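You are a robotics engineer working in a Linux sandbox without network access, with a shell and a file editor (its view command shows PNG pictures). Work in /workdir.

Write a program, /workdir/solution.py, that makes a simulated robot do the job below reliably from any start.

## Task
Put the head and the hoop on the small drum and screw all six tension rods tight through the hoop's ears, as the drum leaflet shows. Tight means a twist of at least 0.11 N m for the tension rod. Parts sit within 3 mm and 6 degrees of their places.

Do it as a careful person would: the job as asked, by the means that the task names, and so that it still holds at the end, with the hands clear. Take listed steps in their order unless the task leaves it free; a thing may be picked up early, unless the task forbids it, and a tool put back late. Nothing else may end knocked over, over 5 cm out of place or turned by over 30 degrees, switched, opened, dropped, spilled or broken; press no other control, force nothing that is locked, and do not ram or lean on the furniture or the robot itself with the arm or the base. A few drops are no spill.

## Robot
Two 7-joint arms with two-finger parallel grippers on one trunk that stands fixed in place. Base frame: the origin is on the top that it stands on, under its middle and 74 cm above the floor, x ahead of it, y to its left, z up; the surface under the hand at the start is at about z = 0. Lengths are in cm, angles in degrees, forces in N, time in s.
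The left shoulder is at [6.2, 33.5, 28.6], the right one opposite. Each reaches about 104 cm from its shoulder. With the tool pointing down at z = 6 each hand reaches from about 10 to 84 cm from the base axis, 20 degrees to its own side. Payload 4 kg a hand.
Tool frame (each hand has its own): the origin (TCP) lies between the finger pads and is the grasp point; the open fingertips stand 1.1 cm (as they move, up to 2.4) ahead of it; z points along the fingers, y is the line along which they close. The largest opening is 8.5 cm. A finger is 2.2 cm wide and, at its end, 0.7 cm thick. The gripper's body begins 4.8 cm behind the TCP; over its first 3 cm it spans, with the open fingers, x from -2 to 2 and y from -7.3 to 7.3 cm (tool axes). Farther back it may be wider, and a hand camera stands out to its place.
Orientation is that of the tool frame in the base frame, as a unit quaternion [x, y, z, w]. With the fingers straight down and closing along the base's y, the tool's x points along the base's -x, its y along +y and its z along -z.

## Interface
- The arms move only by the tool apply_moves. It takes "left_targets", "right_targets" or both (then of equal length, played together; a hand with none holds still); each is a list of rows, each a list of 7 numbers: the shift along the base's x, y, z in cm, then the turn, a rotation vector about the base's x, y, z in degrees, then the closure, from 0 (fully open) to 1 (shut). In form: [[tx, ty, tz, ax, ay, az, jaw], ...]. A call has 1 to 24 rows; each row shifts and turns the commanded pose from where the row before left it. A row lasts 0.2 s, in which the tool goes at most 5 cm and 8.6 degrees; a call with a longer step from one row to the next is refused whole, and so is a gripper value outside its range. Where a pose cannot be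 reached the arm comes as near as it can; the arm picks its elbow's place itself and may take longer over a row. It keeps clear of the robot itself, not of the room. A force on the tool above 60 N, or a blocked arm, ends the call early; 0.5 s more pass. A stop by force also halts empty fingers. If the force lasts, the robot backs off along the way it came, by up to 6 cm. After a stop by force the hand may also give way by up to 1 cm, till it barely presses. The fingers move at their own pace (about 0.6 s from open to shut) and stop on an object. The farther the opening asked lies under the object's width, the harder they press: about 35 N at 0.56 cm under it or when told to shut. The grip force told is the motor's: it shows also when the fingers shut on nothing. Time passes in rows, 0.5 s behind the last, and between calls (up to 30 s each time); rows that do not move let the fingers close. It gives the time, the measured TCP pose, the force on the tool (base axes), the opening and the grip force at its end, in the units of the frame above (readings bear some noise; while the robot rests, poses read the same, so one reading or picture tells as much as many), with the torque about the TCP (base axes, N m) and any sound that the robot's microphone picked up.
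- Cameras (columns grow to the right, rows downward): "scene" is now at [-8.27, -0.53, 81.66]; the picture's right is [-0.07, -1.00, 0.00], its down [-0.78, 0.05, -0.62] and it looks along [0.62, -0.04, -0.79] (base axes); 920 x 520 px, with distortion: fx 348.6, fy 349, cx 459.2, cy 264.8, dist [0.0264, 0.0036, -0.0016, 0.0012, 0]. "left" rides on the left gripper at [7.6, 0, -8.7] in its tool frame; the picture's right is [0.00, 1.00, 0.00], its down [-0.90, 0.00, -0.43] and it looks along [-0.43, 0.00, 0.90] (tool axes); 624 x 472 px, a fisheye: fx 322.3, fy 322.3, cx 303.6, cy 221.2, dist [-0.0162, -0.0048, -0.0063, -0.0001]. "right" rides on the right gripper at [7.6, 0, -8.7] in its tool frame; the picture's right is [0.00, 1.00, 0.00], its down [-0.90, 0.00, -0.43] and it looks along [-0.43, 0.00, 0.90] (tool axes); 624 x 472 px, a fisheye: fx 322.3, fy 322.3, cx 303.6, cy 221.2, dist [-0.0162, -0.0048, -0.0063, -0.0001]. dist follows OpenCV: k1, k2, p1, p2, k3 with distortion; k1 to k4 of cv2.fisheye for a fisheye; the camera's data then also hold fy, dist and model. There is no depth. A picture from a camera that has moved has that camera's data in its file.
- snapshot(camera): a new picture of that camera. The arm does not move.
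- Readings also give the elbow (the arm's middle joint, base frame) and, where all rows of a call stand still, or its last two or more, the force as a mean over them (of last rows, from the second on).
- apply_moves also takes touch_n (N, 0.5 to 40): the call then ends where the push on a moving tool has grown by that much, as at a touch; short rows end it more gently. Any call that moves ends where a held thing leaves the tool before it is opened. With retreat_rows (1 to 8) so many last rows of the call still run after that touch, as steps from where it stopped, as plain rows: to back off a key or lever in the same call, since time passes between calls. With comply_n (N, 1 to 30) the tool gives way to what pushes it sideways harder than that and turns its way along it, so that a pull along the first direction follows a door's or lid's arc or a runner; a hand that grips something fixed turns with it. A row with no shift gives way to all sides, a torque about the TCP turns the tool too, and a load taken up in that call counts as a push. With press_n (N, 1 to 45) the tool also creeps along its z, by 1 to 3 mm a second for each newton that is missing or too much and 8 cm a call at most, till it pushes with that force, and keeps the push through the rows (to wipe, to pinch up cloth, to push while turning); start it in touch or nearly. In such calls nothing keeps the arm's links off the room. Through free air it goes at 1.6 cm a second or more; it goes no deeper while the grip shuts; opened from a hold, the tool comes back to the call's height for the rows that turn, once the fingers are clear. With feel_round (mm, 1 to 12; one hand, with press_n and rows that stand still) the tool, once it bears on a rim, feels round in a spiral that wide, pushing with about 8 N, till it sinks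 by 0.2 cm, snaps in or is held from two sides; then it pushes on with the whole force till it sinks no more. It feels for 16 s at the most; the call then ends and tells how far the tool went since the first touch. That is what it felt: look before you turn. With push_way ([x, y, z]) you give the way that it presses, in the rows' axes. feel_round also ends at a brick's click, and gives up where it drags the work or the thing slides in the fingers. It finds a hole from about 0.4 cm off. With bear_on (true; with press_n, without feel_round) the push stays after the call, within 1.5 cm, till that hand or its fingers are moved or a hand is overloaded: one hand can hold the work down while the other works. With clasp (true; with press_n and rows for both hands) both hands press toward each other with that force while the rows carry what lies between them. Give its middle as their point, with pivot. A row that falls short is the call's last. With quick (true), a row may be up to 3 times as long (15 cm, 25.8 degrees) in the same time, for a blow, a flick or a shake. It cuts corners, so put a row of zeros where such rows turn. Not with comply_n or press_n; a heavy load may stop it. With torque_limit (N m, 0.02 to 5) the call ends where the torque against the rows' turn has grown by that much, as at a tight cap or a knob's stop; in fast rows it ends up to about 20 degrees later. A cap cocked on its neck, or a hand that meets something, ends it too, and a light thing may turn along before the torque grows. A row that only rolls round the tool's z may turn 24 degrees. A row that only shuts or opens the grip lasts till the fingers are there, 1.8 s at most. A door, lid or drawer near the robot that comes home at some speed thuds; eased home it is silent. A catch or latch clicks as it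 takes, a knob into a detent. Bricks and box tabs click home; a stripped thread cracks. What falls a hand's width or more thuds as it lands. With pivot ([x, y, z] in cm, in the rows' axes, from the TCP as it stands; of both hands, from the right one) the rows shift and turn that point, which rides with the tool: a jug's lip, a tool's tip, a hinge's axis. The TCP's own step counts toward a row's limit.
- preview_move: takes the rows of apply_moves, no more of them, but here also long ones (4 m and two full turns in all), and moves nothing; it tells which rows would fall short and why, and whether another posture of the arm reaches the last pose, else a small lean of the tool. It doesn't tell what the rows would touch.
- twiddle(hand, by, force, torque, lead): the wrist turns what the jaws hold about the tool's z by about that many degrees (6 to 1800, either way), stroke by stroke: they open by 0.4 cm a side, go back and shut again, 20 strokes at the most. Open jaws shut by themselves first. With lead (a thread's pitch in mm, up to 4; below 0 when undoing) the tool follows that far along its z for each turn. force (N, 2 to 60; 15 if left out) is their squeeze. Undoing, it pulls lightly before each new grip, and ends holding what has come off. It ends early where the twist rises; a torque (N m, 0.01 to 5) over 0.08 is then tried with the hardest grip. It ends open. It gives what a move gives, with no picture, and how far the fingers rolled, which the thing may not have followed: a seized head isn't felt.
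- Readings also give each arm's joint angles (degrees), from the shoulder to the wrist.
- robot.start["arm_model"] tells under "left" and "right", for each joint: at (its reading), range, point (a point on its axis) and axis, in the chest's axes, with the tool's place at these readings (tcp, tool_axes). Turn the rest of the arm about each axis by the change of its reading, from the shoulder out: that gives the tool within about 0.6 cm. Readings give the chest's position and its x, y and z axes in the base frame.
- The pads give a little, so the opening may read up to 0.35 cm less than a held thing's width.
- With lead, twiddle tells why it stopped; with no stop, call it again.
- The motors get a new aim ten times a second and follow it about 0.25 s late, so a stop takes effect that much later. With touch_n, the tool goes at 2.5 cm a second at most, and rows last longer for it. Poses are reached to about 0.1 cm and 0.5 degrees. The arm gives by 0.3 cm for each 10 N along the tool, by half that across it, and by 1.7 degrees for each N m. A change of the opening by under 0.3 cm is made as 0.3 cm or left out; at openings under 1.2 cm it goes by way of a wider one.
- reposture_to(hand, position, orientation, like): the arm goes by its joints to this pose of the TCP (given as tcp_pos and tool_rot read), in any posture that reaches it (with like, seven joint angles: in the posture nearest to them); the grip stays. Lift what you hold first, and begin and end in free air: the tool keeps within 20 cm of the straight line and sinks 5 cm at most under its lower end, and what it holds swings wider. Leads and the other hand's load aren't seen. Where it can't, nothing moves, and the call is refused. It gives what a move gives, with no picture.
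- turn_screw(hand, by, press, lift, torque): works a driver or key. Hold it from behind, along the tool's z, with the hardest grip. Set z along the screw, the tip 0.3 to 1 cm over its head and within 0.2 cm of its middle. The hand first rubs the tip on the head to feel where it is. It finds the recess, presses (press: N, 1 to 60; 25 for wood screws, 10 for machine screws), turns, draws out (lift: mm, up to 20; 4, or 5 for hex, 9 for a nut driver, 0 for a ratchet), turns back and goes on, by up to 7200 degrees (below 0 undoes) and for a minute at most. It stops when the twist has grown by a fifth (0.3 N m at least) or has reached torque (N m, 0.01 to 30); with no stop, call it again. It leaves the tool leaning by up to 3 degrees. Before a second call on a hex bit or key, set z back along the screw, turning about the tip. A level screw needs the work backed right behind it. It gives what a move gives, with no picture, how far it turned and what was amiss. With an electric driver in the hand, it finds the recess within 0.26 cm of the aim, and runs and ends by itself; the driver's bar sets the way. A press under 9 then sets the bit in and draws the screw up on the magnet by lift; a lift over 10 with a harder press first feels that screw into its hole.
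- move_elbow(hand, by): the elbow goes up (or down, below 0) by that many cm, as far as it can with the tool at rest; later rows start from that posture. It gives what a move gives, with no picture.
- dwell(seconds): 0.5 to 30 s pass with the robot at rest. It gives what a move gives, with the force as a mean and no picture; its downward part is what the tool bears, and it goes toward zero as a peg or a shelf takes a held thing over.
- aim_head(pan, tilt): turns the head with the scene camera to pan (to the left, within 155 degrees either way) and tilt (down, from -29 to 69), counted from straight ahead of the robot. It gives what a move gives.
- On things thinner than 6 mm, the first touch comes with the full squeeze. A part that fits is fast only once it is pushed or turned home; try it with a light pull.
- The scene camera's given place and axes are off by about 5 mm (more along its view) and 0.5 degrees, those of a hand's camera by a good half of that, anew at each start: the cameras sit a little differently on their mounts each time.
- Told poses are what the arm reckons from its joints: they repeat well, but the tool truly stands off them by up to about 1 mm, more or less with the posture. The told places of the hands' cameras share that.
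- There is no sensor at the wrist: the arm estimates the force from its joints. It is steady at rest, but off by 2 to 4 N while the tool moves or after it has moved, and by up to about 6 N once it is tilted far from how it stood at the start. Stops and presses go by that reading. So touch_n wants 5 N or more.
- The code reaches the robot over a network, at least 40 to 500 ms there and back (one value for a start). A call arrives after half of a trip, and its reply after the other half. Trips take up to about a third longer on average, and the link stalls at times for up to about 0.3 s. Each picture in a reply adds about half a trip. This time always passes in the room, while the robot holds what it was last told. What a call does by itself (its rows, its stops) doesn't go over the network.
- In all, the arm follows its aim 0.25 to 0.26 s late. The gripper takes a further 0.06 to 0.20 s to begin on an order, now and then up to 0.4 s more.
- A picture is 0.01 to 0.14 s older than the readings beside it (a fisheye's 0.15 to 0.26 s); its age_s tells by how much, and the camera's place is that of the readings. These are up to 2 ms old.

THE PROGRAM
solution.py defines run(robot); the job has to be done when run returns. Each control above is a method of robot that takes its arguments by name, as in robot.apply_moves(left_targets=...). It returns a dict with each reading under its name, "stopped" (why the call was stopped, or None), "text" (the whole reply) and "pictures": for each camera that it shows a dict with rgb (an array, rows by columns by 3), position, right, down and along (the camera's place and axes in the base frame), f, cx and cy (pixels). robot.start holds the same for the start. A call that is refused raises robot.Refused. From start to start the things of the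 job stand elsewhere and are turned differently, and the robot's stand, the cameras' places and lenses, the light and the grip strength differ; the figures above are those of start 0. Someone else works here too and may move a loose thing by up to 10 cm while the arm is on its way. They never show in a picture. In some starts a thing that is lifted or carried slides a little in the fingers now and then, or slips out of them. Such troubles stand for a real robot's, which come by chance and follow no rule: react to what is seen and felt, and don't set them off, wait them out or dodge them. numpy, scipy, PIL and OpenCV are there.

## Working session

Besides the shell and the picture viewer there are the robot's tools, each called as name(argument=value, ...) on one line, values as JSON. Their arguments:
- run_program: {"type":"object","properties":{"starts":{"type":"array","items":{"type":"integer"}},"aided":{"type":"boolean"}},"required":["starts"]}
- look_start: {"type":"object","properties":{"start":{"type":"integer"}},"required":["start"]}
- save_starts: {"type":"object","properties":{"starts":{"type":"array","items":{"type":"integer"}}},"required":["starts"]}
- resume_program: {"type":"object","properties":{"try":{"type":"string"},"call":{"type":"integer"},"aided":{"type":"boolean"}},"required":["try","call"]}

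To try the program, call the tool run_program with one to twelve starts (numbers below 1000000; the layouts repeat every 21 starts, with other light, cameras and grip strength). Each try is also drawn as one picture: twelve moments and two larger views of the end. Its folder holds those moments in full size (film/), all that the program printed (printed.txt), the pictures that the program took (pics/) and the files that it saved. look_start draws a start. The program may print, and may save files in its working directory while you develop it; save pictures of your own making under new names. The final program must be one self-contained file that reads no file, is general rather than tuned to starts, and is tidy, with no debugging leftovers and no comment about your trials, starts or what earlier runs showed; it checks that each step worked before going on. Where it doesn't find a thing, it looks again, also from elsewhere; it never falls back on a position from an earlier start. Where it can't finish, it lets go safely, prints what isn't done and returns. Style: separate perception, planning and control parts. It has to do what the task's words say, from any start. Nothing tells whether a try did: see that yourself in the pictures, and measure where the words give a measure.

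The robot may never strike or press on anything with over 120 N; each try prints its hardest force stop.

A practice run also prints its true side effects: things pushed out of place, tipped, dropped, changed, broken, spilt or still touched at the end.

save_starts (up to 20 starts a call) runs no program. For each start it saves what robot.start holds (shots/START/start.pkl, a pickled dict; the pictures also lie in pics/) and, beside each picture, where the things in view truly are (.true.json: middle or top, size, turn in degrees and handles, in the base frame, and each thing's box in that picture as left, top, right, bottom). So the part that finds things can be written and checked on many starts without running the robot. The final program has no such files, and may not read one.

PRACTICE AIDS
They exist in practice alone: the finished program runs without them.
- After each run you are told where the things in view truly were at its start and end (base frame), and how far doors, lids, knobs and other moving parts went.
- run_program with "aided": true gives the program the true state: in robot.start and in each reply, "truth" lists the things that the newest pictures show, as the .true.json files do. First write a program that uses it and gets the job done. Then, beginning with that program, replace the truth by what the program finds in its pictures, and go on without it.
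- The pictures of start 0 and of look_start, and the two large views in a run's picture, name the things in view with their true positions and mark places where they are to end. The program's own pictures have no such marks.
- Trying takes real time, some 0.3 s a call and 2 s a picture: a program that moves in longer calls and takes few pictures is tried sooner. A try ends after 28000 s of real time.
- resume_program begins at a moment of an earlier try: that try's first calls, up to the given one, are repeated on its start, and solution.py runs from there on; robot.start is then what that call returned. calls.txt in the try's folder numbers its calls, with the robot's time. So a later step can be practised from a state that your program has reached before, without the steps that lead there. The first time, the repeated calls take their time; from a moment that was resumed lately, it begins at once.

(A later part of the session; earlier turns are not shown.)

```bash
cd /workdir && cat src/p2_find.py
```

```text
# ---------------------------------------------------------------- perception: fitting and finding

def grid(half_widths, steps):
    """Pose changes on a grid."""
    lines = [np.arange(-round(half / step), round(half / step) + 1) * step for half, step in zip(half_widths, steps)]
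    return np.stack([m.ravel() for m in np.meshgrid(*lines)], 1)


def search(views, part, changes, scene):
    """Moves the part by the one of these pose changes that suits the pictures best. Gives its score."""
    scores = np.zeros(len(changes))
    for view in views:
        points, tangents, _ = part.edges(view, scene)
        if not len(points):
            return 0.0
        stride = 1 + len(points) // 160
        for batch in np.array_split(np.arange(len(changes)), 1 + len(changes) // 2000):
            poses = part.pose + changes[batch]
            turned = part.axes(poses).transpose(0, 2, 1)
            placed = points[::stride] @ turned + poses[:, None, :3]
            scores[batch] += stride * view.agreement(placed, tangents[::stride] @ turned).sum(1)
    part.pose = part.pose + changes[scores.argmax()]
    return scores.max()


def edge_errors(view, part, points, tangents, reach):
    """For each edge point: the offset of the picture's edge, its contrast, and its slope against the pose."""
    pixels, normals = view.trace(part.to_base(points), tangents @ part.axes().T)
    slopes = [((view.project(part.to_base(points, part.pose + nudge)) - pixels) * normals).sum(1) / nudge.sum()
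              for nudge in np.diag([0.01, 0.01, 0.01, 0.05, 0.05, 0.05])]
    return *view.edge_offsets(pixels, normals, reach), np.transpose(slopes)


def refine(views, part, first, spread, scene):
    """Draws the part's edges onto the pictures', while the spread ties its pose to the first guess."""
    part.match = {}
    for reaches in ((2.5, 2.0, 1.5), (1.2, 1.0, 1.0)):
        points, tangents, tags = zip(*(part.edges(view, scene) for view in views))
        if not all(map(len, points)):
            return
        for reach in reaches:
            errors = [edge_errors(view, part, *edges, reach) for view, *edges in zip(views, points, tangents)]
            offsets, contrast, slopes = map(np.concatenate, zip(*errors))
            slopes = slopes * spread
            weights = np.clip(contrast / 25, 0, 1) / (1 + (offsets / (0.6 * reach)) ** 2) ** 2
            drift = (part.pose - first) / np.maximum(spread, 1e-9)
            normal = np.eye(6) + slopes.T @ (slopes * weights[:, None])
            part.pose = part.pose + np.linalg.solve(normal, slopes.T @ (offsets * weights) - drift) * spread
    hit, tags = (np.abs(offsets) < 0.9) & (contrast > 8), np.concatenate(tags)
    part.match = {tag: (int((tags == tag).sum()), int(hit[tags == tag].sum())) for tag in set(tags)}


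def follow(view, guess, shift, rise=0.0, turn=0.0, lean=0.0, scene=()):
    """The part as this view shows it, within about so much of the guess."""
    part, spread = copy.copy(guess), np.array([shift, shift, rise, turn, lean, lean], float)
    sight = part.place - view.place
    pitch = 1.5 * np.linalg.norm(sight) / view.focal[0]
    steps = np.array([pitch, pitch, 0.25 if shift > rise / 4 else pitch, 5.0 if part.shape is ROD else 0.8, 1.5, 1.5])
    close = np.minimum(spread, steps) * [1, 1, 1, 0, 0, 0]
    for chosen in ([1, 1, 1, rise == 0, 0, 0], [0, 0, 0, 1, 0, 0], [0, 0, 0, 0, 1, 1]):
        if (spread * chosen).any():
            changes = grid(np.where(chosen, spread, close), steps)
            if shift > rise / 4:
                changes[:, :2] += changes[:, 2:3] * sight[:2] / sight[2]
            search([view], part, changes, scene)
    refine([view], part, guess.pose, spread, scene)
    return part


def ring_places(view, radius, z, count=4):
    """The likeliest middles of a circle of this radius on the level z."""
    ticks = np.linspace(-48, 48, 481)
    points = np.dstack([*np.meshgrid(ticks, ticks), np.zeros((481, 481))]) + at_height(view.place, z)
    pixels = view.project(points)
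    grain = grain_of(sample(view.rgb, pixels), cv2.erode(sample(view.clear, pixels), np.ones((3, 3))))
    x, y = np.meshgrid(*[ticks[np.abs(ticks) < radius + 1]] * 2)
    band, angle = np.exp(-0.5 * ((np.hypot(x, y) - radius) / 0.25) ** 2), 2 * np.arctan2(y, x)
    votes = sum(cv2.filter2D(grain[..., k], -1, band * wave(angle)) for k, wave in enumerate((np.cos, np.sin)))
    peaks = np.nonzero(votes == cv2.dilate(votes, np.ones((15, 15))))
    return points[peaks][np.argsort(-votes[peaks])[:count]]


def find_ring(view, shape, heights):
    """Looks all over the picture for a shell, head or hoop whose top is near one of these heights."""
    for lean in (0.0, 9.0):
        for z in heights:
            for place in ring_places(view, shape.radius, z):
                part = follow(view, Part(shape, place), 0.6, 1.2, 30 * (shape is not HEAD), lean)
                part = follow(view, part, 0.3, 0.5, 2 * (shape is not HEAD), lean)
                whole = len(shape.points) * (0.6 if shape is HEAD else 0.4)
                if part.is_seen(0.62) and part.in_view() > whole and all(part.in_view(*t) >= 15 for t in shape.proof):
                    return part
    return None


def find_drum(view):
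    """Looks all over the picture for the head's spot with the seated hoop around it; rods may hide the eyes."""
    for place in ring_places(view, HEAD.radius, HEAD_SEATED_Z):
        hoop = follow(view, Part(HOOP, at_height(place, HOOP_SEATED_Z)), 0.4, turn=30)
        if hoop.found("top", "flange") > 0.6 and hoop.found("ear") > 0.45 and hoop.in_view() > 0.4 * len(HOOP.points):
            return hoop
    return None


def brassiness(view):
    """How much each pixel stands out as brass; over 1 it clearly does."""
    red, green, blue = view.rgb.transpose(2, 0, 1)
    brass = np.clip((green - blue) / (red + 30), 0, None)
    return cv2.morphologyEx(brass, cv2.MORPH_TOPHAT, np.ones((25, 25))) * view.clear / 0.17


def brass_spots(view):
    """The pixel at the middle of each small patch of brass."""
    patches = cv2.morphologyEx((brassiness(view) > 1).astype(np.uint8), cv2.MORPH_CLOSE, np.ones((3, 3)))
    _, _, sizes, middles = cv2.connectedComponentsWithStats(patches)
    return [middle for middle, size in zip(middles[1:], sizes[1:]) if size[4] >= 25 and max(size[2:4]) < 90]


def upright_rod(view, place, shift, scene=()):
    """The upright rod near this place of its tip, however its wing is turned."""
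    return max((follow(view, Part(ROD, place, yaw), shift, turn=22, scene=scene) for yaw in (-45, 0, 45, 90)),
               key=Part.found)


def find_racked_rods(view, drum):
    rods = []
    for spot in brass_spots(view):
        place = at_height(view.on_level(spot, ROD_RACKED_Z + 5.4), ROD_RACKED_Z)
        if gap(place, view.place) < 20 and gap(place, drum.place) > 16:
            rod = upright_rod(view, place, 0.6, [RACK_TOP])
            if rod.is_seen(0.62) and all(gap(rod.place, other.place) > 2 for other in rods):
                rods.append(rod)
    return rods


def surely_racked(views, drum):
    """The racked rods on whose places two views agree."""
    rods = [rod for view in views for rod in find_racked_rods(view, drum)]
    return [rod for rod in rods if sum(gap(rod.place, other.place) < 0.5 for other in rods) > 1]


def loose_brass(views, drum):
    """Places on the drum and on the tray where these views show brass; what is seen most steeply comes first."""
    sightings = []
    for view in views:
        for spot in brass_spots(view):
            high, low = view.on_level(spot, 12.0), view.on_level(spot, 2.5)
            offset = (low - drum.place)[:2]
            if gap(high, drum.place) < 12.5:
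                sightings.append((gap(high, view.place), high))
            if gap(low, drum.place) > 8 and (TRAY[0] < offset).all() and (offset < TRAY[1]).all():
                sightings.append((gap(low, view.place) + 5, low))
    places = []
    for _, place in sorted(sightings, key=lambda sighting: sighting[0]):
        if all(np.linalg.norm(place - other) > 4 for other in places):
            places.append(place)
    return places


def rod_attitudes():
    """The ways in which a rod stands, leans, lies on its wing's edge, lies flat, or is propped up by its tip."""
    rests = [(0, 360, range(0, 180, 15)), (18, 60, range(0, 180, 20)), (36, 24, range(0, 180, 30)),
             (56, 15, (0, 90)), (77, 8, (90,)), (94, 8, (0,)), (114, 10, (0, 90))]
    return Rotation.from_euler("ZXZ", [(heading, tilt, spin) for tilt, step, spins in rests
                                       for heading in range(0, 360, step) for spin in spins], degrees=True)


def stray_guesses(views, target, known):
    """For each attitude of a rod, the place near the target at which its outline gets most votes from all views."""
    ticks, half, wide = np.arange(-4.5, 4.6, 0.12), 62, 150
    shifts = np.stack(np.meshgrid(ticks, ticks, np.arange(-2.75, 2.8, 0.25)), -1)
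    patches, corners = [], []
    for view in (view.without(known) for view in views):
        brass = cv2.GaussianBlur(cv2.dilate(np.minimum(brassiness(view), 1), np.ones((7, 7))), (0, 0), 1.5)
        grain, middle = cv2.GaussianBlur(view.grain, (0, 0), 1.0), view.project(target)
        window = middle + np.dstack(np.meshgrid(*[np.arange(-wide, wide + 1)] * 2))
        patches.append(sample(np.dstack([grain * (0.3 + 0.7 * brass[..., None]), grain * 0.7]), window))
        corners.append((view.project(target + shifts) - middle + wide - half).astype(np.float32))
    for attitude in rod_attitudes():
        rod, votes = Part(STRAY_ROD, target - attitude.apply(ROD_WAIST * UP), rest=attitude.as_matrix()), 0
        for view, patch, corner in zip(views, patches, corners):
            points, tangents, tags = rod.edges(view)
            pixels, normals = view.trace(rod.to_base(points), tangents @ rod.axes().T)
            column, row = np.clip(np.round(pixels - view.project(target) + half), 0, 2 * half).astype(int).T
            stamp, layer = np.zeros((2 * half + 1, 2 * half + 1, 4), np.float32), 2 * (tags == "shank")
            stamp[row, column, layer] = normals[:, 0] ** 2 - normals[:, 1] ** 2
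            stamp[row, column, layer + 1] = 2 * normals[:, 0] * normals[:, 1]
            votes = votes + sample(cv2.matchTemplate(patch, stamp, cv2.TM_CCORR), corner) - 0.1 * len(points)
        rod.pose[:3] += shifts.reshape(-1, 3)[votes.argmax()]
        yield votes.max(), rod


def polish(views, rod):
    """Fits a rod of any attitude closely. Gives its score."""
    waist, turns = rod.axes() @ (ROD_WAIST * UP), grid([0, 0, 0, 6, 6, 6], [1, 1, 1, 3.0, 3.0, 3.0])
    turns[:, :3] = waist - Rotation.from_euler("zxy", turns[:, 3:], degrees=True).apply(waist)
    for changes in (turns, grid([0.2, 0.2, 0.4, 0, 0, 0], [0.1, 0.1, 0.2, 1, 1, 1])):
        search(views, rod, changes, ())
    refine(views, rod, rod.pose.copy(), np.array([1.0, 1.0, 1.0, 4.0, 4.0, 4.0]), ())
    return search(views, rod, np.zeros((1, 6)), ()) - 0.2 * rod.in_view()


def find_stray_rod(views, target, known):
    """The rod, other than the known ones, that two views show near the target, however it stands or lies."""
    guesses = sorted(stray_guesses(views, target, known), key=lambda guess: -guess[0])
    return max((rod for _, rod in guesses[:16]), key=partial(polish, [view.without(known) for view in views]))


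def held_rod(view, grip):
    """A rod that hangs straight in the fingers, with its tip at this point of the tool frame."""
    return Part(ROD, view.tcp + view.tool.apply(grip), rest=view.tool.as_matrix() @ np.diag([-1, 1, -1]))


def find_held_rod(view, grip):
    """The rod in the fingers. It may have slid along them, or even have shifted and swung."""
    straight = follow(view, held_rod(view, grip), 0.05, 0.9)
    if straight.is_seen(0.55):
        return straight
    askew = max((follow(view, held_rod(view, grip + slide * UP), 0.6, 0.7, lean=8) for slide in (-0.4, 0.6, 1.5)),
                key=Part.found)
    return askew if askew.found() > straight.found() + 0.12 else straight


def find_held_hoop(view, guess):
    """The hoop in the fingers. It may have slid along them and drooped about the point of the pinch."""
    pinch = view.tcp + view.tool.apply([0, 0, 1.3])
    hinge = unit(bearing(guess.place - pinch) + 90)
    poses = [guess.carried(pinch, Rotation.from_rotvec(droop * hinge, degrees=True), pinch - slide * UP).pose
             for droop in np.arange(-6, 26.1, 0.75) for slide in np.arange(-0.3, 1.3, 0.1)]
    drooped = copy.copy(guess)
    search([view], drooped, np.array(poses) - guess.pose, ())
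    return max((follow(view, start, 0.4, 0.4, 2.5, 3.0) for start in (guess, drooped)), key=Part.found)


def find_fingers(view):
    return follow(view.with_fingers(), Part(FINGERS, view.tcp, rest=view.tool.as_matrix()), 0.8, 1.25, 1.0, 0.5)


def calibrate(shells, fingers):
    """Finds the cameras' mounting errors. Gives the shell's true pose and the worst misfit in pixels.

    Both arguments list pairs of a view and the thing as it was fitted in that view alone.
    """
    mounts = {view.side: view.mount for view, _ in shells}
    marks, pads = SHELL.points[np.isin(SHELL.tags, ("rim", "bore"))][::9], FINGERS.points[::3]
    far = [(view, view.project(fit.to_base(marks))) for view, fit in shells]
    near = [(view, view.tcp + view.tool.apply(pads), view.project(fit.to_base(pads))) for view, fit in fingers]

    def shell_of(numbers):
        return Part(SHELL, at_height(numbers, RIM_Z), numbers[2])

    def misfits(numbers):
        trial = dict(zip(mounts, numbers[3:].reshape(-1, 6)))
        in_base = shell_of(numbers).to_base(marks)
        return ([view.project(in_base, trial[view.side]) - seen for view, seen in far]
                + [view.project(points, trial[view.side]) - seen for view, points, seen in near])

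    def cost(numbers):
        return np.append(np.vstack(misfits(numbers)) / 2.5, numbers[3:].reshape(-1, 6) / MOUNT_SCATTER)

    numbers = least_squares(cost, [*shells[0][1].pose[[0, 1, 3]], *np.zeros(6 * len(mounts))]).x
    worst = max(np.linalg.norm(errors, axis=1).mean() for errors in misfits(numbers))
    for mount, found in zip(mounts.values(), numbers[3:].reshape(-1, 6)):
        mount[:] = found
    return shell_of(numbers), worst
```

```bash
cd /workdir && cat src/p3_plan.py
```

```text
# ---------------------------------------------------------------- planning

DOWN = Rotation.from_quat([0, 1, 0, 0])
SHOULDER = (6.2, 33.5)
CLEAR_Z = 21.6              # a hand at this height carries a rod over all that is on the tray
ROD_OPENING = 3.8
ROD_GRIP = 7.1              # from the TCP down to the tip of a held rod
SHANK_GRIP = 1.2            # from the tip of a lying rod to where it is pinched
HOOP_GRIP = 1.65            # from the hoop's top down to the fingertips
STROKE_END = {"left": 70.0, "right": -290.0}
# Balls that fill out a hand's body and camera, in the tool frame: x, y, z and radius.
HAND_BALLS = np.array([[0, 2.3, -6.5, 2.4], [0, -2.3, -6.5, 2.4], [0, 0, -11.0, 4.2], [*CAMERA_PLACE, 2.2]])


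@dataclass(frozen=True)
class Pose:
    """An aim for a hand. With no lean or roll the fingers point down; the camera is at yaw + 180.

    The yaw is not wrapped: it stays within 0 to 290 for the left wrist and -290 to 0 for the right.
    """
    place: np.ndarray
    yaw: float
    lean: float = 0.0
    roll: float = 0.0
    opening: float = OPEN

    @property
    def angles(self):
        return np.array([self.yaw, self.lean, self.roll])

    @property
    def attitude(self):
        return Rotation.from_euler("ZYX", self.angles, degrees=True) * DOWN

    def at(self, z):
        return replace(self, place=at_height(self.place, z))

    def shifted(self, shift):
        return replace(self, place=self.place + shift)

    def backed(self, distance):
        return self.shifted(self.attitude.apply(-distance * UP))

    def opened(self, opening):
        return replace(self, opening=opening)

    def moved_to(self, place, attitude):
        yaw, lean, roll = (attitude * DOWN.inv()).as_euler("ZYX", degrees=True)
        return Pose(np.array(place, float), self.yaw + wrap(yaw - self.yaw), lean, roll, self.opening)

    def rows_to(self, goal, step, turn):
        """How many rows it takes to get to the goal, if none is to be longer than a step or a turn."""
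        yaw, lean, roll = np.abs(goal.angles - self.angles)
        return int(np.ceil(max(np.linalg.norm(goal.place - self.place) / step, np.hypot(yaw + roll, lean) / turn) - 1e-6))

    def toward(self, goal, share):
        angles = self.angles + share * (goal.angles - self.angles)
        return Pose(self.place + share * (goal.place - self.place), *angles, goal.opening)


def path(aims, legs, step, turn):
    """Each hand's poses, row by row. A leg gives the next goal of one hand or of both."""
    poses = {side: [aims[side]] for leg in legs for side in leg}
    for leg in legs:
        ends = {side: (way[-1], leg.get(side, way[-1])) for side, way in poses.items()}
        count = max(1, *(a.rows_to(b, step, turn) for a, b in ends.values()))
        for side, (start, goal) in ends.items():
            poses[side] += [start.toward(goal, k / count) for k in range(1, count + 1)]
    return {side: way[1:] for side, way in poses.items()}


def nearest_on(way, place):
    """The pose on this path that is nearest to a place."""
    poses = [start.toward(end, share) for start, end in zip(way, way[1:]) for share in np.linspace(0, 1, 21)]
    return min(poses, key=lambda pose: np.linalg.norm(pose.place - place))


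def over_the_top(aims, goals):
    """Legs that go straight up, across above all that is on the tray, and straight down."""
    up = {side: aims[side].at(CLEAR_Z) for side in goals if aims[side].place[2] < CLEAR_Z - 1.5}
    across = {side: goal.at(max(goal.place[2], CLEAR_Z)) for side, goal in goals.items()}
    down = {side: goal for side, goal in goals.items() if goal.place[2] < CLEAR_Z}
    return [leg for leg in (up, across, down) if leg]


def posture_for(side, pose):
    """Joint angles of the elbow-up posture in which the wrist has room to turn and takes up all of a lean."""
    azimuth = -SIGN[side] * bearing(pose.place[:2] - [SHOULDER[0], SIGN[side] * SHOULDER[1]])
    return [azimuth, 28.0, 0.0, 78.0, -2 * pose.lean, 75.0, 180.0 - azimuth - SIGN[side] * pose.yaw]


def survey_poses(side):
    """High places from which a hand's camera covers its half of the work top."""
    return [Pose(np.array([x, SIGN[side] * y, 33.0]), SIGN[side] * 180) for x, y in ((52, 20), (58, 34), (45, 16))]


def park_pose(side, drum):
    return Pose(at_height(drum.place, 29.0) + [3, SIGN[side] * 24, 0], SIGN[side] * 180)


def look_pose(target, yaw, height, ahead=11.0, opening=OPEN):
    """The camera stands this high over the target and sees it `ahead` degrees off the vertical."""
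    camera = target + height * (UP - unit(yaw) * np.tan(np.radians(ahead)))
    return Pose(camera + CAMERA_PLACE[0] * unit(yaw) + CAMERA_PLACE[2] * UP, yaw, opening=opening)


def stereo_poses(side, target, drum):
    """Two poses from which a hand's camera sees the target past the drum."""
    outward = bearing(target - drum.place)
    return [look_pose(target + 2.5 * unit(outward) + 5.5 * unit(outward + turn), SIGN[side] * 180, 23.0)
            for turn in (90, -90)]


def carrying(pose, now, goal):
    """The pose that takes a held part from where it is now to the goal."""
    turn = Rotation.from_matrix(goal.axes() @ now.axes().T)
    return pose.moved_to(goal.place + turn.apply(pose.place - now.place), turn * pose.attitude)


def cross_axis(part):
    """The direction of the lug or ear that lies nearest to the left."""
    return 90.0 + wrap(part.yaw - 90.0, 60.0)


def cradle(top, axis, slack):
    """Both hands, leaning, with the sides of their fingers at the ring of a head that has its top here."""
    opening, poses = 5.0, {}
    reach = np.sqrt(HEAD_RADIUS ** 2 - (opening / 2) ** 2) + slack
    under = float(np.clip(top[2] - HEAD_HEIGHT - FELT_Z - 0.25, -0.25, 1.2))
    for side in SIDES:
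        pose = Pose(np.zeros(3), axis - 90 + SIGN[side] * 90, lean=20.0, opening=opening)
        touch = top - HEAD_HEIGHT * UP + SIGN[side] * reach * unit(axis)
        poses[side] = pose.shifted(touch - pose.attitude.apply([1.1, 0, 2.05 - under]))
    return poses


def hoop_pinch(side, hoop, shell):
    """Fingers astride the hoop's wall, midway between two ears, with the camera toward the drum."""
    axis = cross_axis(hoop)
    outward = axis + (90 if hoop.place[0] > shell.place[0] - 5.5 else -90)
    wall = hoop.to_base(HOOP_WALL_RADIUS * unit(outward - hoop.yaw))
    return Pose(wall + (fingertip(0) - HOOP_GRIP) * UP, axis - 90 + SIGN[side] * 90, opening=3.0)


def rod_pinch(side, rod, opening=3.0, yaw=180.0):
    """Fingers on the flat faces of a rod's wing, in that one of the two ways which is nearer to this yaw."""
    near, axes = Pose(np.zeros(3), SIGN[side] * yaw, opening=opening), rod.axes()
    if axes[:, 0] @ unit(near.yaw) < 0:
        axes = axes * [-1, -1, 1]
    return near.moved_to(rod.to_base(ROD_GRIP * UP), Rotation.from_matrix(axes) * DOWN)


def shank_pinches(side, rod):
    """Fingertips on either side of a lying rod's shank, with the camera over its tip; upright first, then leaning."""
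    heading = wrap(bearing(rod.axes()[:, 2]) - SIGN[side] * 145)
    yaw = float(np.clip(heading, -150, 150))
    poses = [Pose(np.zeros(3), SIGN[side] * 145 + yaw, lean, roll, opening=2.0 + abs(heading - yaw) / 25)
             for roll in (0, 12, -12) for lean in (0, 12, 24)]
    return [pose.shifted(rod.to_base(SHANK_GRIP * UP)).backed(fingertip(0)) for pose in poses]


def room_for(pose, drum):
    """How far a hand in this pose keeps from the drum, from the work top and from what stands before the tray."""
    centres = pose.place + pose.attitude.apply(HAND_BALLS[:, :3])
    beside = np.linalg.norm((centres - drum.place)[:, :2], axis=1) - (LUG_RADIUS + 1.4)
    above = centres[:, 2] - (ROD_SEATED_Z + ROD_LENGTH)
    from_drum = np.hypot(np.maximum(beside, 0), np.maximum(above, 0))
    from_front = centres[:, 0] - (drum.place[0] + TRAY[0, 0] - 4.0)
    return float((np.min([from_drum, from_front, centres[:, 2] - RACK_TOP_Z], axis=0) - HAND_BALLS[:, 3]).min())


def handover(giver, pinch, rod, drum):
    """Over the drum, one hand offers the wing of a rod that it has by the shank. Gives its pose and the other's."""
    shank, to_tool = rod.to_base(SHANK_GRIP * UP), pinch.attitude.inv()
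    grip, axis = to_tool.apply([shank - pinch.place, rod.axes()[:, 2]]) * [1, 0, 1]
    squaring = Rotation.align_vectors([axis], [to_tool.apply(rod.axes()[:, 2])])[0]
    meeting = at_height(drum.place, 17.0) + [0, SIGN[giver] * 2, 0]
    offer = Pose(meeting, SIGN[giver] * 270, lean=bearing([-axis[2], axis[0]]) / 2, opening=0.0)
    offered = rod.carried(shank, offer.attitude * squaring * to_tool, meeting)
    return offer.shifted(-offer.attitude.apply(grip)), rod_pinch(OTHER[giver], offered, ROD_OPENING, 200.0)


def nearer_side(place, drum):
    return "left" if place[1] > drum.place[1] else "right"


def next_lug(side, shell, filled):
    """As an angle in the shell's frame. A hand leaves the near lugs, which both hands reach, for the last."""
    first = cross_axis(shell) - shell.yaw - 90 + SIGN[side] * 90
    angles = (round(first + SIGN[side] * turn) % 360 for turn in (0, -60, 60, 120, 180, 240))
    return next(angle for angle in angles if angle not in filled)


def on_lug_circle(part, angle, z):
    return at_height(part.to_base(LUG_RADIUS * unit(angle) - 2.0 * UP), z)


def insertion_yaw(side, shell):
    """The camera is outside of the drum, and the wings will end side by side as in the leaflet."""
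    return float(np.clip(cross_axis(shell) - 90 + SIGN[side] * 270, -288, 288))


def lug_look_pose(side, shell, angle):
    """A hand with a rod stands so that its camera sees the lug's mouth beside the ear."""
    yaw = insertion_yaw(side, shell)
    aside = unit(yaw + 90) * (1 if unit(yaw + 90) @ unit(shell.yaw + angle) > -0.3 else -1)
    return Pose(on_lug_circle(shell, angle, CLEAR_Z) - 4.5 * unit(yaw) + 6 * aside, yaw, opening=0.0)
```

```bash
cd /workdir && sed -n 1,430p src/p4_control.py
```

```text
# ---------------------------------------------------------------- control: the arms

class Mishap(Exception):
    """A step has gone wrong and has to be tried anew."""


def expect(condition, trouble):
    if not condition:
        raise Mishap(trouble)


class Hands:
    """Takes the hands from pose to pose and reads their senses."""

    def __init__(self, robot):
        self.robot, self.reading = robot, robot.start
        self.mounts = {side: np.zeros(6) for side in SIDES}
        self.aim, self.sent = {}, {}
        for side in SIDES:
            self._aim_where_it_is(side, Pose(np.zeros(3), 0.0))

    def place(self, side):
        return np.array(self.reading[side + "_tcp_pos"], float)

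    def width(self, side):
        return self.reading[side + "_gripper_width"]

    def twist(self, side):
        return self.reading[side + "_ft_torque"][2]

    def _aim_where_it_is(self, side, near):
        self.sent[side] = self.place(side), Rotation.from_quat(self.reading[side + "_tool_rot"])
        self.aim[side] = near.moved_to(*self.sent[side])

    def _rows(self, side, poses, roll_only):
        """Rows for these poses and the pose that they add up to; each row makes up for the last one's rounding."""
        (place, attitude), rows = self.sent[side], []
        for pose in poses:
            shift = np.round(pose.place - place, 2)
            spin = np.round((pose.attitude * attitude.inv()).as_rotvec(degrees=True), 2)
            if roll_only:
                shift[:] = spin[:2] = 0
            rows.append([*shift.tolist(), *spin.tolist(), 1 - pose.opening / OPEN])
            place, attitude = place + shift, Rotation.from_rotvec(spin, degrees=True) * attitude
        return rows, (place, attitude)

    def move(self, *legs, step=4.0, turn=8.0, **options):
        """Goes through the legs. Gives the reason why the move was stopped, or None."""
        poses = path(self.aim, legs, step, turn)
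        for first in range(0, len(next(iter(poses.values()))), 24):
            batch = {side: way[first:first + 24] for side, way in poses.items()}
            plans = {side: self._rows(side, way, roll_only=turn > 8.6) for side, way in batch.items()}
            self.reading = self.robot.apply_moves(**{side + "_targets": plans[side][0] for side in plans}, **options)
            stopped = self.reading["stopped"]
            for side, way in batch.items():
                if not stopped:
                    self.aim[side], self.sent[side] = way[-1], plans[side][1]
                elif "on the row's line" in stopped:
                    self.aim[side] = nearest_on([self.aim[side], *way], self.place(side))
                    self.sent[side] = self.aim[side].place, self.aim[side].attitude
                else:
                    self._aim_where_it_is(side, way[len(way) // 2])
            if stopped:
                return stopped
        return None

    def go(self, *legs, **pace):
        stopped = self.move(*legs, **pace)
        expect(not stopped, stopped)
        short = [side for side in legs[-1] if np.linalg.norm(self.aim[side].place - self.place(side)) > 1.0]
        for side in short:
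            self._aim_where_it_is(side, self.aim[side])
        expect(not short, "a hand fell short of its aim")

    def travel(self, goals):
        self.go(*over_the_top(self.aim, goals))

    def feel(self, *legs, step=0.5, force=6.0):
        """Goes through the legs, but stops at a touch. Tells whether there was one."""
        stopped = self.move(*legs, step=step, touch_n=force)
        expect(not stopped or "as was asked" in stopped, stopped)
        return bool(stopped)

    def seek_hole(self, side):
        """Presses the held thing down lightly and feels round until it sinks."""
        self.reading = self.robot.apply_moves(**{side + "_targets": [[0, 0, 0, 0, 0, 0, 1]]}, press_n=8, feel_round=3)
        self._aim_where_it_is(side, self.aim[side])

    def set_opening(self, side, opening):
        self.go({side: self.aim[side].opened(opening)})

    def take_posture(self, side, pose):
        """Goes to a pose by the joints, to end with the elbow up. Tells whether the arm could."""
        try:
            self.reading = self.robot.reposture_to(hand=side, position=pose.place.tolist(), like=posture_for(side, pose),
                                                   orientation=pose.attitude.as_quat().tolist())
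        except self.robot.Refused:
            return False
        self._aim_where_it_is(side, pose)
        return True

    def trim(self, side):
        """A hand in free air shows where the arm is truly aiming; the next rows make up for half of the miss."""
        place, attitude = self.sent[side]
        miss = (Rotation.from_quat(self.reading[side + "_tool_rot"]) * attitude.inv()).as_rotvec()
        self.sent[side] = (place + self.place(side)) / 2, Rotation.from_rotvec(miss / 2) * attitude

    def look(self, side, loaded=False):
        """A picture taken at rest."""
        self.reading = self.robot.dwell(seconds=0.5)
        if not loaded:
            self.trim(side)
        picture = self.robot.snapshot(camera=side)["pictures"][side]
        return View(picture, side, self.place(side), self.mounts[side], self.width(side))


# ---------------------------------------------------------------- control: looking around

class Bench:
    """Where the parts of the drum were last seen, and the moves by which things are found."""

    def __init__(self, hands):
        self.hands = hands
        self.shell = self.head = self.hoop = None
        self.filled = set()     # the lugs that have a rod in them

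    def with_grip(self, side, pose):
        """A hand that is shut stays shut."""
        return pose if self.hands.aim[side].opening else pose.opened(0.0)

    def park(self, *sides):
        self.hands.travel({side: self.with_grip(side, park_pose(side, self.shell)) for side in sides})

    def approach(self, side, pose):
        """Takes one hand to a pose, after the other one has made way."""
        other = OTHER[side]
        if gap(self.hands.aim[other].place, park_pose(other, self.shell).place) > 2.0:
            self.park(other)
        self.hands.travel({side: pose})

    def overviews(self, first):
        """Pictures of the work top, from one place after the other."""
        sides = sorted(SIDES, key=lambda side: side != first)
        places = {side: ([park_pose(side, self.shell)] if self.shell else []) + survey_poses(side) for side in sides}
        for poses in zip(*places.values()):
            self.hands.travel({side: self.with_grip(side, pose) for side, pose in zip(sides, poses)})
            yield from map(self.hands.look, sides)

    def find(self, name, finder, side):
        for view in self.overviews(side):
            found = finder(view)
            if found:
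                return found
        raise Mishap(f"no {name} is to be seen")

    def fitted_rods(self):
        return [Part(ROD, on_lug_circle(self.hoop, angle, ROD_SEATED_Z), cross_axis(self.shell)) for angle in self.filled]

    def drum(self):
        """The head and the rods on the drum, which hide parts of the hoop and the shell."""
        return [self.head, *self.fitted_rods()]

    def look_down(self, side):
        self.approach(side, self.with_grip(side, look_pose(self.shell.place, SIGN[side] * 120, 22.0)))
        return self.hands.look(side)

    def note_drum(self, hoop):
        """The head and the shell have moved along with the hoop."""
        turn = Rotation.from_euler("z", wrap(hoop.yaw - self.hoop.yaw, 60.0), degrees=True)
        pivot, goal = at_height(self.hoop.place, 0), at_height(hoop.place, 0)
        self.shell, self.head, self.hoop = (part.carried(pivot, turn, goal) for part in (self.shell, self.head, self.hoop))

    def find_drum(self, side):
        """Finds the drum with its hoop anew, and gives a view of it from above."""
        self.note_drum(self.find("drum", find_drum, side))
        view = self.look_down(side)
        hoop = follow(view, self.hoop, 0.8, 0.6, 5.0, 3.0, self.drum())
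        expect(hoop.is_seen(), "the drum is not where it was seen")
        self.note_drum(hoop)
        expect(abs(hoop.place[2] - HOOP_SEATED_Z) < 0.4 and hoop.lean < 2.5, "the hoop has left its seat")
        return view

    def rod_in_lug(self, view, angle):
        """The rod that this view shows in that lug, if any."""
        tip = on_lug_circle(self.hoop, angle, (LUG_MOUTH_Z + ROD_SEATED_Z) / 2)
        if any(gap(view.on_level(spot, tip[2] + 5.6), tip) < 1.5 for spot in brass_spots(view)):
            return upright_rod(view, tip, 0.4, [self.hoop, self.head])
        return None

    def find_stray(self, side):
        """A rod that is neither in its rack nor screwed into a lug, if there is one to be seen."""
        views = [self.look_down(side), *self.overviews(side)]
        known = surely_racked(views, self.shell) + self.fitted_rods()
        for place in loose_brass([view.without(known) for view in views], self.shell)[:6]:
            side, pair = nearer_side(place, self.shell), []
            for pose in stereo_poses(side, place, self.shell):
                self.approach(side, pose)
                pair.append(self.hands.look(side))
            rod = find_stray_rod(pair, place, known)
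            if rod.is_seen(0.5):
                return rod
        return None


# ---------------------------------------------------------------- control: the steps of the job

class Step:
    """A piece of the job that can be tried again after a mishap."""

    def __init__(self, bench):
        self.bench, self.hands = bench, bench.hands

    def rise(self):
        low = {side: aim.at(CLEAR_Z) for side, aim in self.hands.aim.items() if aim.place[2] < CLEAR_Z}
        if low:
            self.hands.go(low, step=2.0)

    def recover(self):
        """Brings the hands into a state from which the step can begin anew."""
        self.rise()

    def give_up(self):
        """Leaves nothing in the hands."""


class TakePosture(Step):
    name = "bringing the arms into their working posture"

    def run(self):
        waiting = list(SIDES)
        for side, k in [(side, k) for k in (0, 1, 0, 2) for side in SIDES]:
            if side in waiting and self.hands.take_posture(side, survey_poses(side)[k]):
                waiting.remove(side)
        expect(not waiting, "an arm cannot get there")


class MeasureShell(Step):
    """Both cameras see the shell from three sides, which fixes its place and their own."""
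    name = "finding the shell"

    def run(self):
        hands, bench = self.hands, self.bench
        for mount in hands.mounts.values():
            mount[:] = 0
        bench.shell = bench.find("shell", partial(find_ring, shape=SHELL, heights=[RIM_Z]), "left").at(RIM_Z)
        shells, fingers = [], []
        for side in SIDES:
            for yaw, height in ((270, 20.0), (170, 28.0), (70, 22.0)):
                bench.approach(side, look_pose(bench.shell.place, SIGN[side] * yaw, height))
                view = hands.look(side)
                shells.append((view, follow(view, bench.shell, 1.4, 1.2, 3.0, 0.5)))
                expect(shells[-1][1].is_seen(), "the shell is not where it was seen")
                fingers.append((view, find_fingers(view)))
        bench.shell, misfit = calibrate(shells, [(view, fit) for view, fit in fingers if fit.is_seen(0.35)])
        expect(misfit < 3.0, "the pictures of the shell disagree")


class PutHeadOn(Step):
    """The head is too wide for one gripper, so both hands cradle it by its ring."""
    name = "putting the head on"
    LOOSE, NEAR, FIRM = 1.5, 0.3, -0.3
    CARRY_Z = 14.4

    def __init__(self, bench):
        super().__init__(bench)
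        self.axis = None        # the direction from the right hand to the left
        self.top = None         # where the hands are to have the head's top
        self.home = None        # where they can let go of it

    def run(self):
        self.pick_up()
        self.set_on_shell()
        self.check()

    def cradle_at(self, top, slack):
        self.top = top
        return cradle(top, self.axis, slack)

    def measure(self, guess, trouble):
        """The head's top as both hands see it, and the left hand's view."""
        views = [self.hands.look(side, loaded=True) for side in SIDES]
        fits = [follow(view, Part(HEAD, guess), 1.0, 0.8, lean=4.0) for view in views]
        expect(all(fit.is_seen() for fit in fits) and gap(*(fit.place for fit in fits)) < 0.6, trouble)
        return np.mean([fit.place for fit in fits], axis=0), views[0]

    def pick_up(self):
        hands = self.hands
        heights = [HEAD_STAND_Z, HEAD_SEATED_Z, FELT_Z + HEAD_HEIGHT]
        top = self.bench.find("head", partial(find_ring, shape=HEAD, heights=heights), "right").place
        self.axis = cross_axis(self.bench.shell)
        above = cradle(at_height(top, CLEAR_Z + 4.0), self.axis, self.LOOSE)
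        self.bench.park(*SIDES)
        hands.take_posture("right", above["right"])     # keeps the outer elbow in, away from what stands in the room
        hands.travel(cradle(top + 7 * UP, self.axis, self.LOOSE))
        top, _ = self.measure(top, "the head is not where it was seen")
        expect(not hands.feel(self.cradle_at(top, self.LOOSE), force=10), "something is in the way beside the head")
        self.home = top
        hands.go(self.cradle_at(top, self.NEAR), step=0.6)
        hands.go(self.cradle_at(top, self.FIRM), step=0.15)
        hands.go(self.cradle_at(top + UP, self.FIRM), step=0.3)
        hands.go(self.cradle_at(at_height(top, self.CARRY_Z), self.FIRM), step=1.0)
        self.measure(self.top, "the head has not come up with the hands")

    def set_on_shell(self):
        hands, bench = self.hands, self.bench
        beside = at_height(bench.shell.place - 8 * unit(self.axis), self.CARRY_Z)
        hands.go(self.cradle_at(beside, self.FIRM), step=1.2)
        top, view = self.measure(beside, "the head has left the hands")
        shell = follow(view, bench.shell, 1.0, turn=3.0, scene=[Part(HEAD, top)])
        expect(shell.is_seen(), "the shell is not where it was seen")
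        if gap(shell.place, bench.shell.place) > 0.3:
            bench.shell = shell
        over = at_height(bench.shell.place, self.CARRY_Z)
        hands.go(self.cradle_at(over, self.FIRM), step=1.2)
        top, _ = self.measure(over, "the head has left the hands")
        seat = at_height(over, HEAD_SEATED_Z) + over - top
        hands.go(self.cradle_at(seat + 1.9 * UP, self.FIRM), step=0.8)
        self.home = seat
        hands.go(self.cradle_at(seat, self.FIRM), step=0.2)
        self.release()

    def release(self):
        apart = (self.LOOSE - self.FIRM) * unit(self.axis)
        self.hands.go({side: aim.shifted(SIGN[side] * apart) for side, aim in self.hands.aim.items()}, step=0.4)
        self.home = None
        self.rise()

    def check(self):
        bench = self.bench
        bench.park("right")
        self.hands.take_posture("right", park_pose("right", bench.shell))
        view = bench.look_down("left")
        head = follow(view, Part(HEAD, at_height(bench.shell.place, HEAD_SEATED_Z)), 1.0, 1.0, lean=5.0)
        expect(head.is_seen(), "the head is not on the shell")
        shell = follow(view, bench.shell, 0.5, turn=2.0, scene=[head.at(HEAD_SEATED_Z)])
        if shell.is_seen() and gap(shell.place, bench.shell.place) > 0.15:
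            bench.shell = shell
        expect(abs(head.place[2] - HEAD_SEATED_Z) < 0.3 and head.lean < 2.0
               and gap(head.place, bench.shell.place) < 0.3, "the head does not sit well")
        bench.head = head.at(HEAD_SEATED_Z)

    def recover(self):
        if self.home is not None:
            if gap(self.top, self.home) > 1.0:
                for place in (self.top, self.home):
                    self.hands.go(self.cradle_at(at_height(place, self.CARRY_Z), self.FIRM), step=1.2)
            self.hands.feel(self.cradle_at(self.home, self.FIRM), force=10)
            self.release()
        self.rise()


class PutHoopOn(Step):
    """One hand pinches the hoop's wall."""
    name = "putting the hoop on"
    CARRY_Z = 16.6

    def __init__(self, bench):
        super().__init__(bench)
        self.side = "left"
        self.home = None        # where the hand can let go of the hoop
        self.held = None        # the hoop as it was last seen, and the hand's aim at that time

    def run(self):
        self.pick_up()
        self.set_on_head()
        self.check()

    def pick_up(self):
        hands, shell = self.hands, self.bench.shell
        heights = [FELT_Z + HOOP_HEIGHT, HOOP_SEATED_Z]
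        hoop = self.bench.find("hoop", partial(find_ring, shape=HOOP, heights=heights), "left")
        side = self.side = "left" if hoop.place[1] > shell.place[1] - 5 else "right"
        self.bench.approach(side, look_pose(hoop.place, SIGN[side] * 90, 22.0))
        hoop = follow(hands.look(side), hoop, 1.0, 0.6, 4.0, 2.0)
        expect(hoop.is_seen(), "the hoop is not where it was seen")
        hands.travel({side: hoop_pinch(side, hoop, shell).shifted(4 * UP)})
        hoop = follow(hands.look(side), hoop, 0.4, 0.2, 2.0, 1.0)
        expect(hoop.is_seen(0.4), "the hoop is not where it was seen")
        pinch = hoop_pinch(side, hoop, shell)
        if gap(hoop.place, shell.place) < 2 * HEAD_RADIUS:
            pinch = pinch.shifted(0.55 * UP)
        expect(not hands.feel({side: pinch.shifted(3 * UP)}, {side: pinch}, force=10), "the fingers met something")
        self.home = pinch.opened(0.0)
        self.held = hoop, self.home
        hands.go({side: self.home})
        expect(0.15 < hands.width(side) < 0.7, "the fingers have missed the hoop")
        if hoop.place[2] < LUG_TOP_Z and gap(hoop.place, shell.place) < 21.5:
            away = unit(bearing(hoop.place - shell.place)) * (21.5 - gap(hoop.place, shell.place))
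            self.home = self.home.shifted(away)
            hands.go({side: self.home.shifted(0.3 * UP)}, step=0.8)
        hands.go({side: self.home.shifted((self.CARRY_Z - hoop.place[2]) * UP)}, step=1.5)

    def measure(self):
        """Sees how the hoop hangs in the fingers now. Gives the view."""
        view, aim, (hoop, then) = self.hands.look(self.side), self.hands.aim[self.side], self.held
        hoop = find_held_hoop(view, hoop.carried(then.place, aim.attitude * then.attitude.inv(), aim.place))
        expect(hoop.is_seen(0.4) and self.hands.width(self.side) > 0.15, "the hoop has slipped")
        self.held = hoop, aim
        return view

    def level_at(self, place):
        """The aim that holds the hoop level at this place, with its ears in line with the lugs."""
        hoop, aim = self.held
        aim = carrying(aim, hoop, Part(HOOP, place, hoop.yaw + wrap(self.bench.shell.yaw - hoop.yaw, 60.0)))
        expect(np.hypot(aim.lean, aim.roll) < 22, "the hoop droops too much")
        return {self.side: aim}

    def set_on_head(self):
        hands, bench = self.hands, self.bench
        self.measure()
        hands.go(self.level_at(at_height(self.held[0].place, self.CARRY_Z)), step=1.5, turn=4.0)
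        for height, step in ((self.CARRY_Z, 2.0), (HOOP_SEATED_Z + 1.5, 1.0)):
            hands.go(self.level_at(at_height(bench.head.place, height)), step=step, turn=4.0)
            view = self.measure()
            head = follow(view, bench.head, 0.6, scene=[self.held[0]])
            expect(head.is_seen(), "the head is not where it was seen")
            bench.head = head
        hands.go(self.level_at(at_height(bench.head.place, HOOP_SEATED_Z + 1.2)), step=0.5, turn=2.0)
        seated = self.level_at(at_height(bench.head.place, HOOP_SEATED_Z))[self.side]
        self.home = seated.at(max(seated.place[2], HEAD_SEATED_Z + fingertip(0) + 0.12))
        hands.feel({self.side: self.home}, step=0.25)
        self.release()

    def release(self):
        self.hands.set_opening(self.side, 3.0)
        self.home = None
        self.rise()
```

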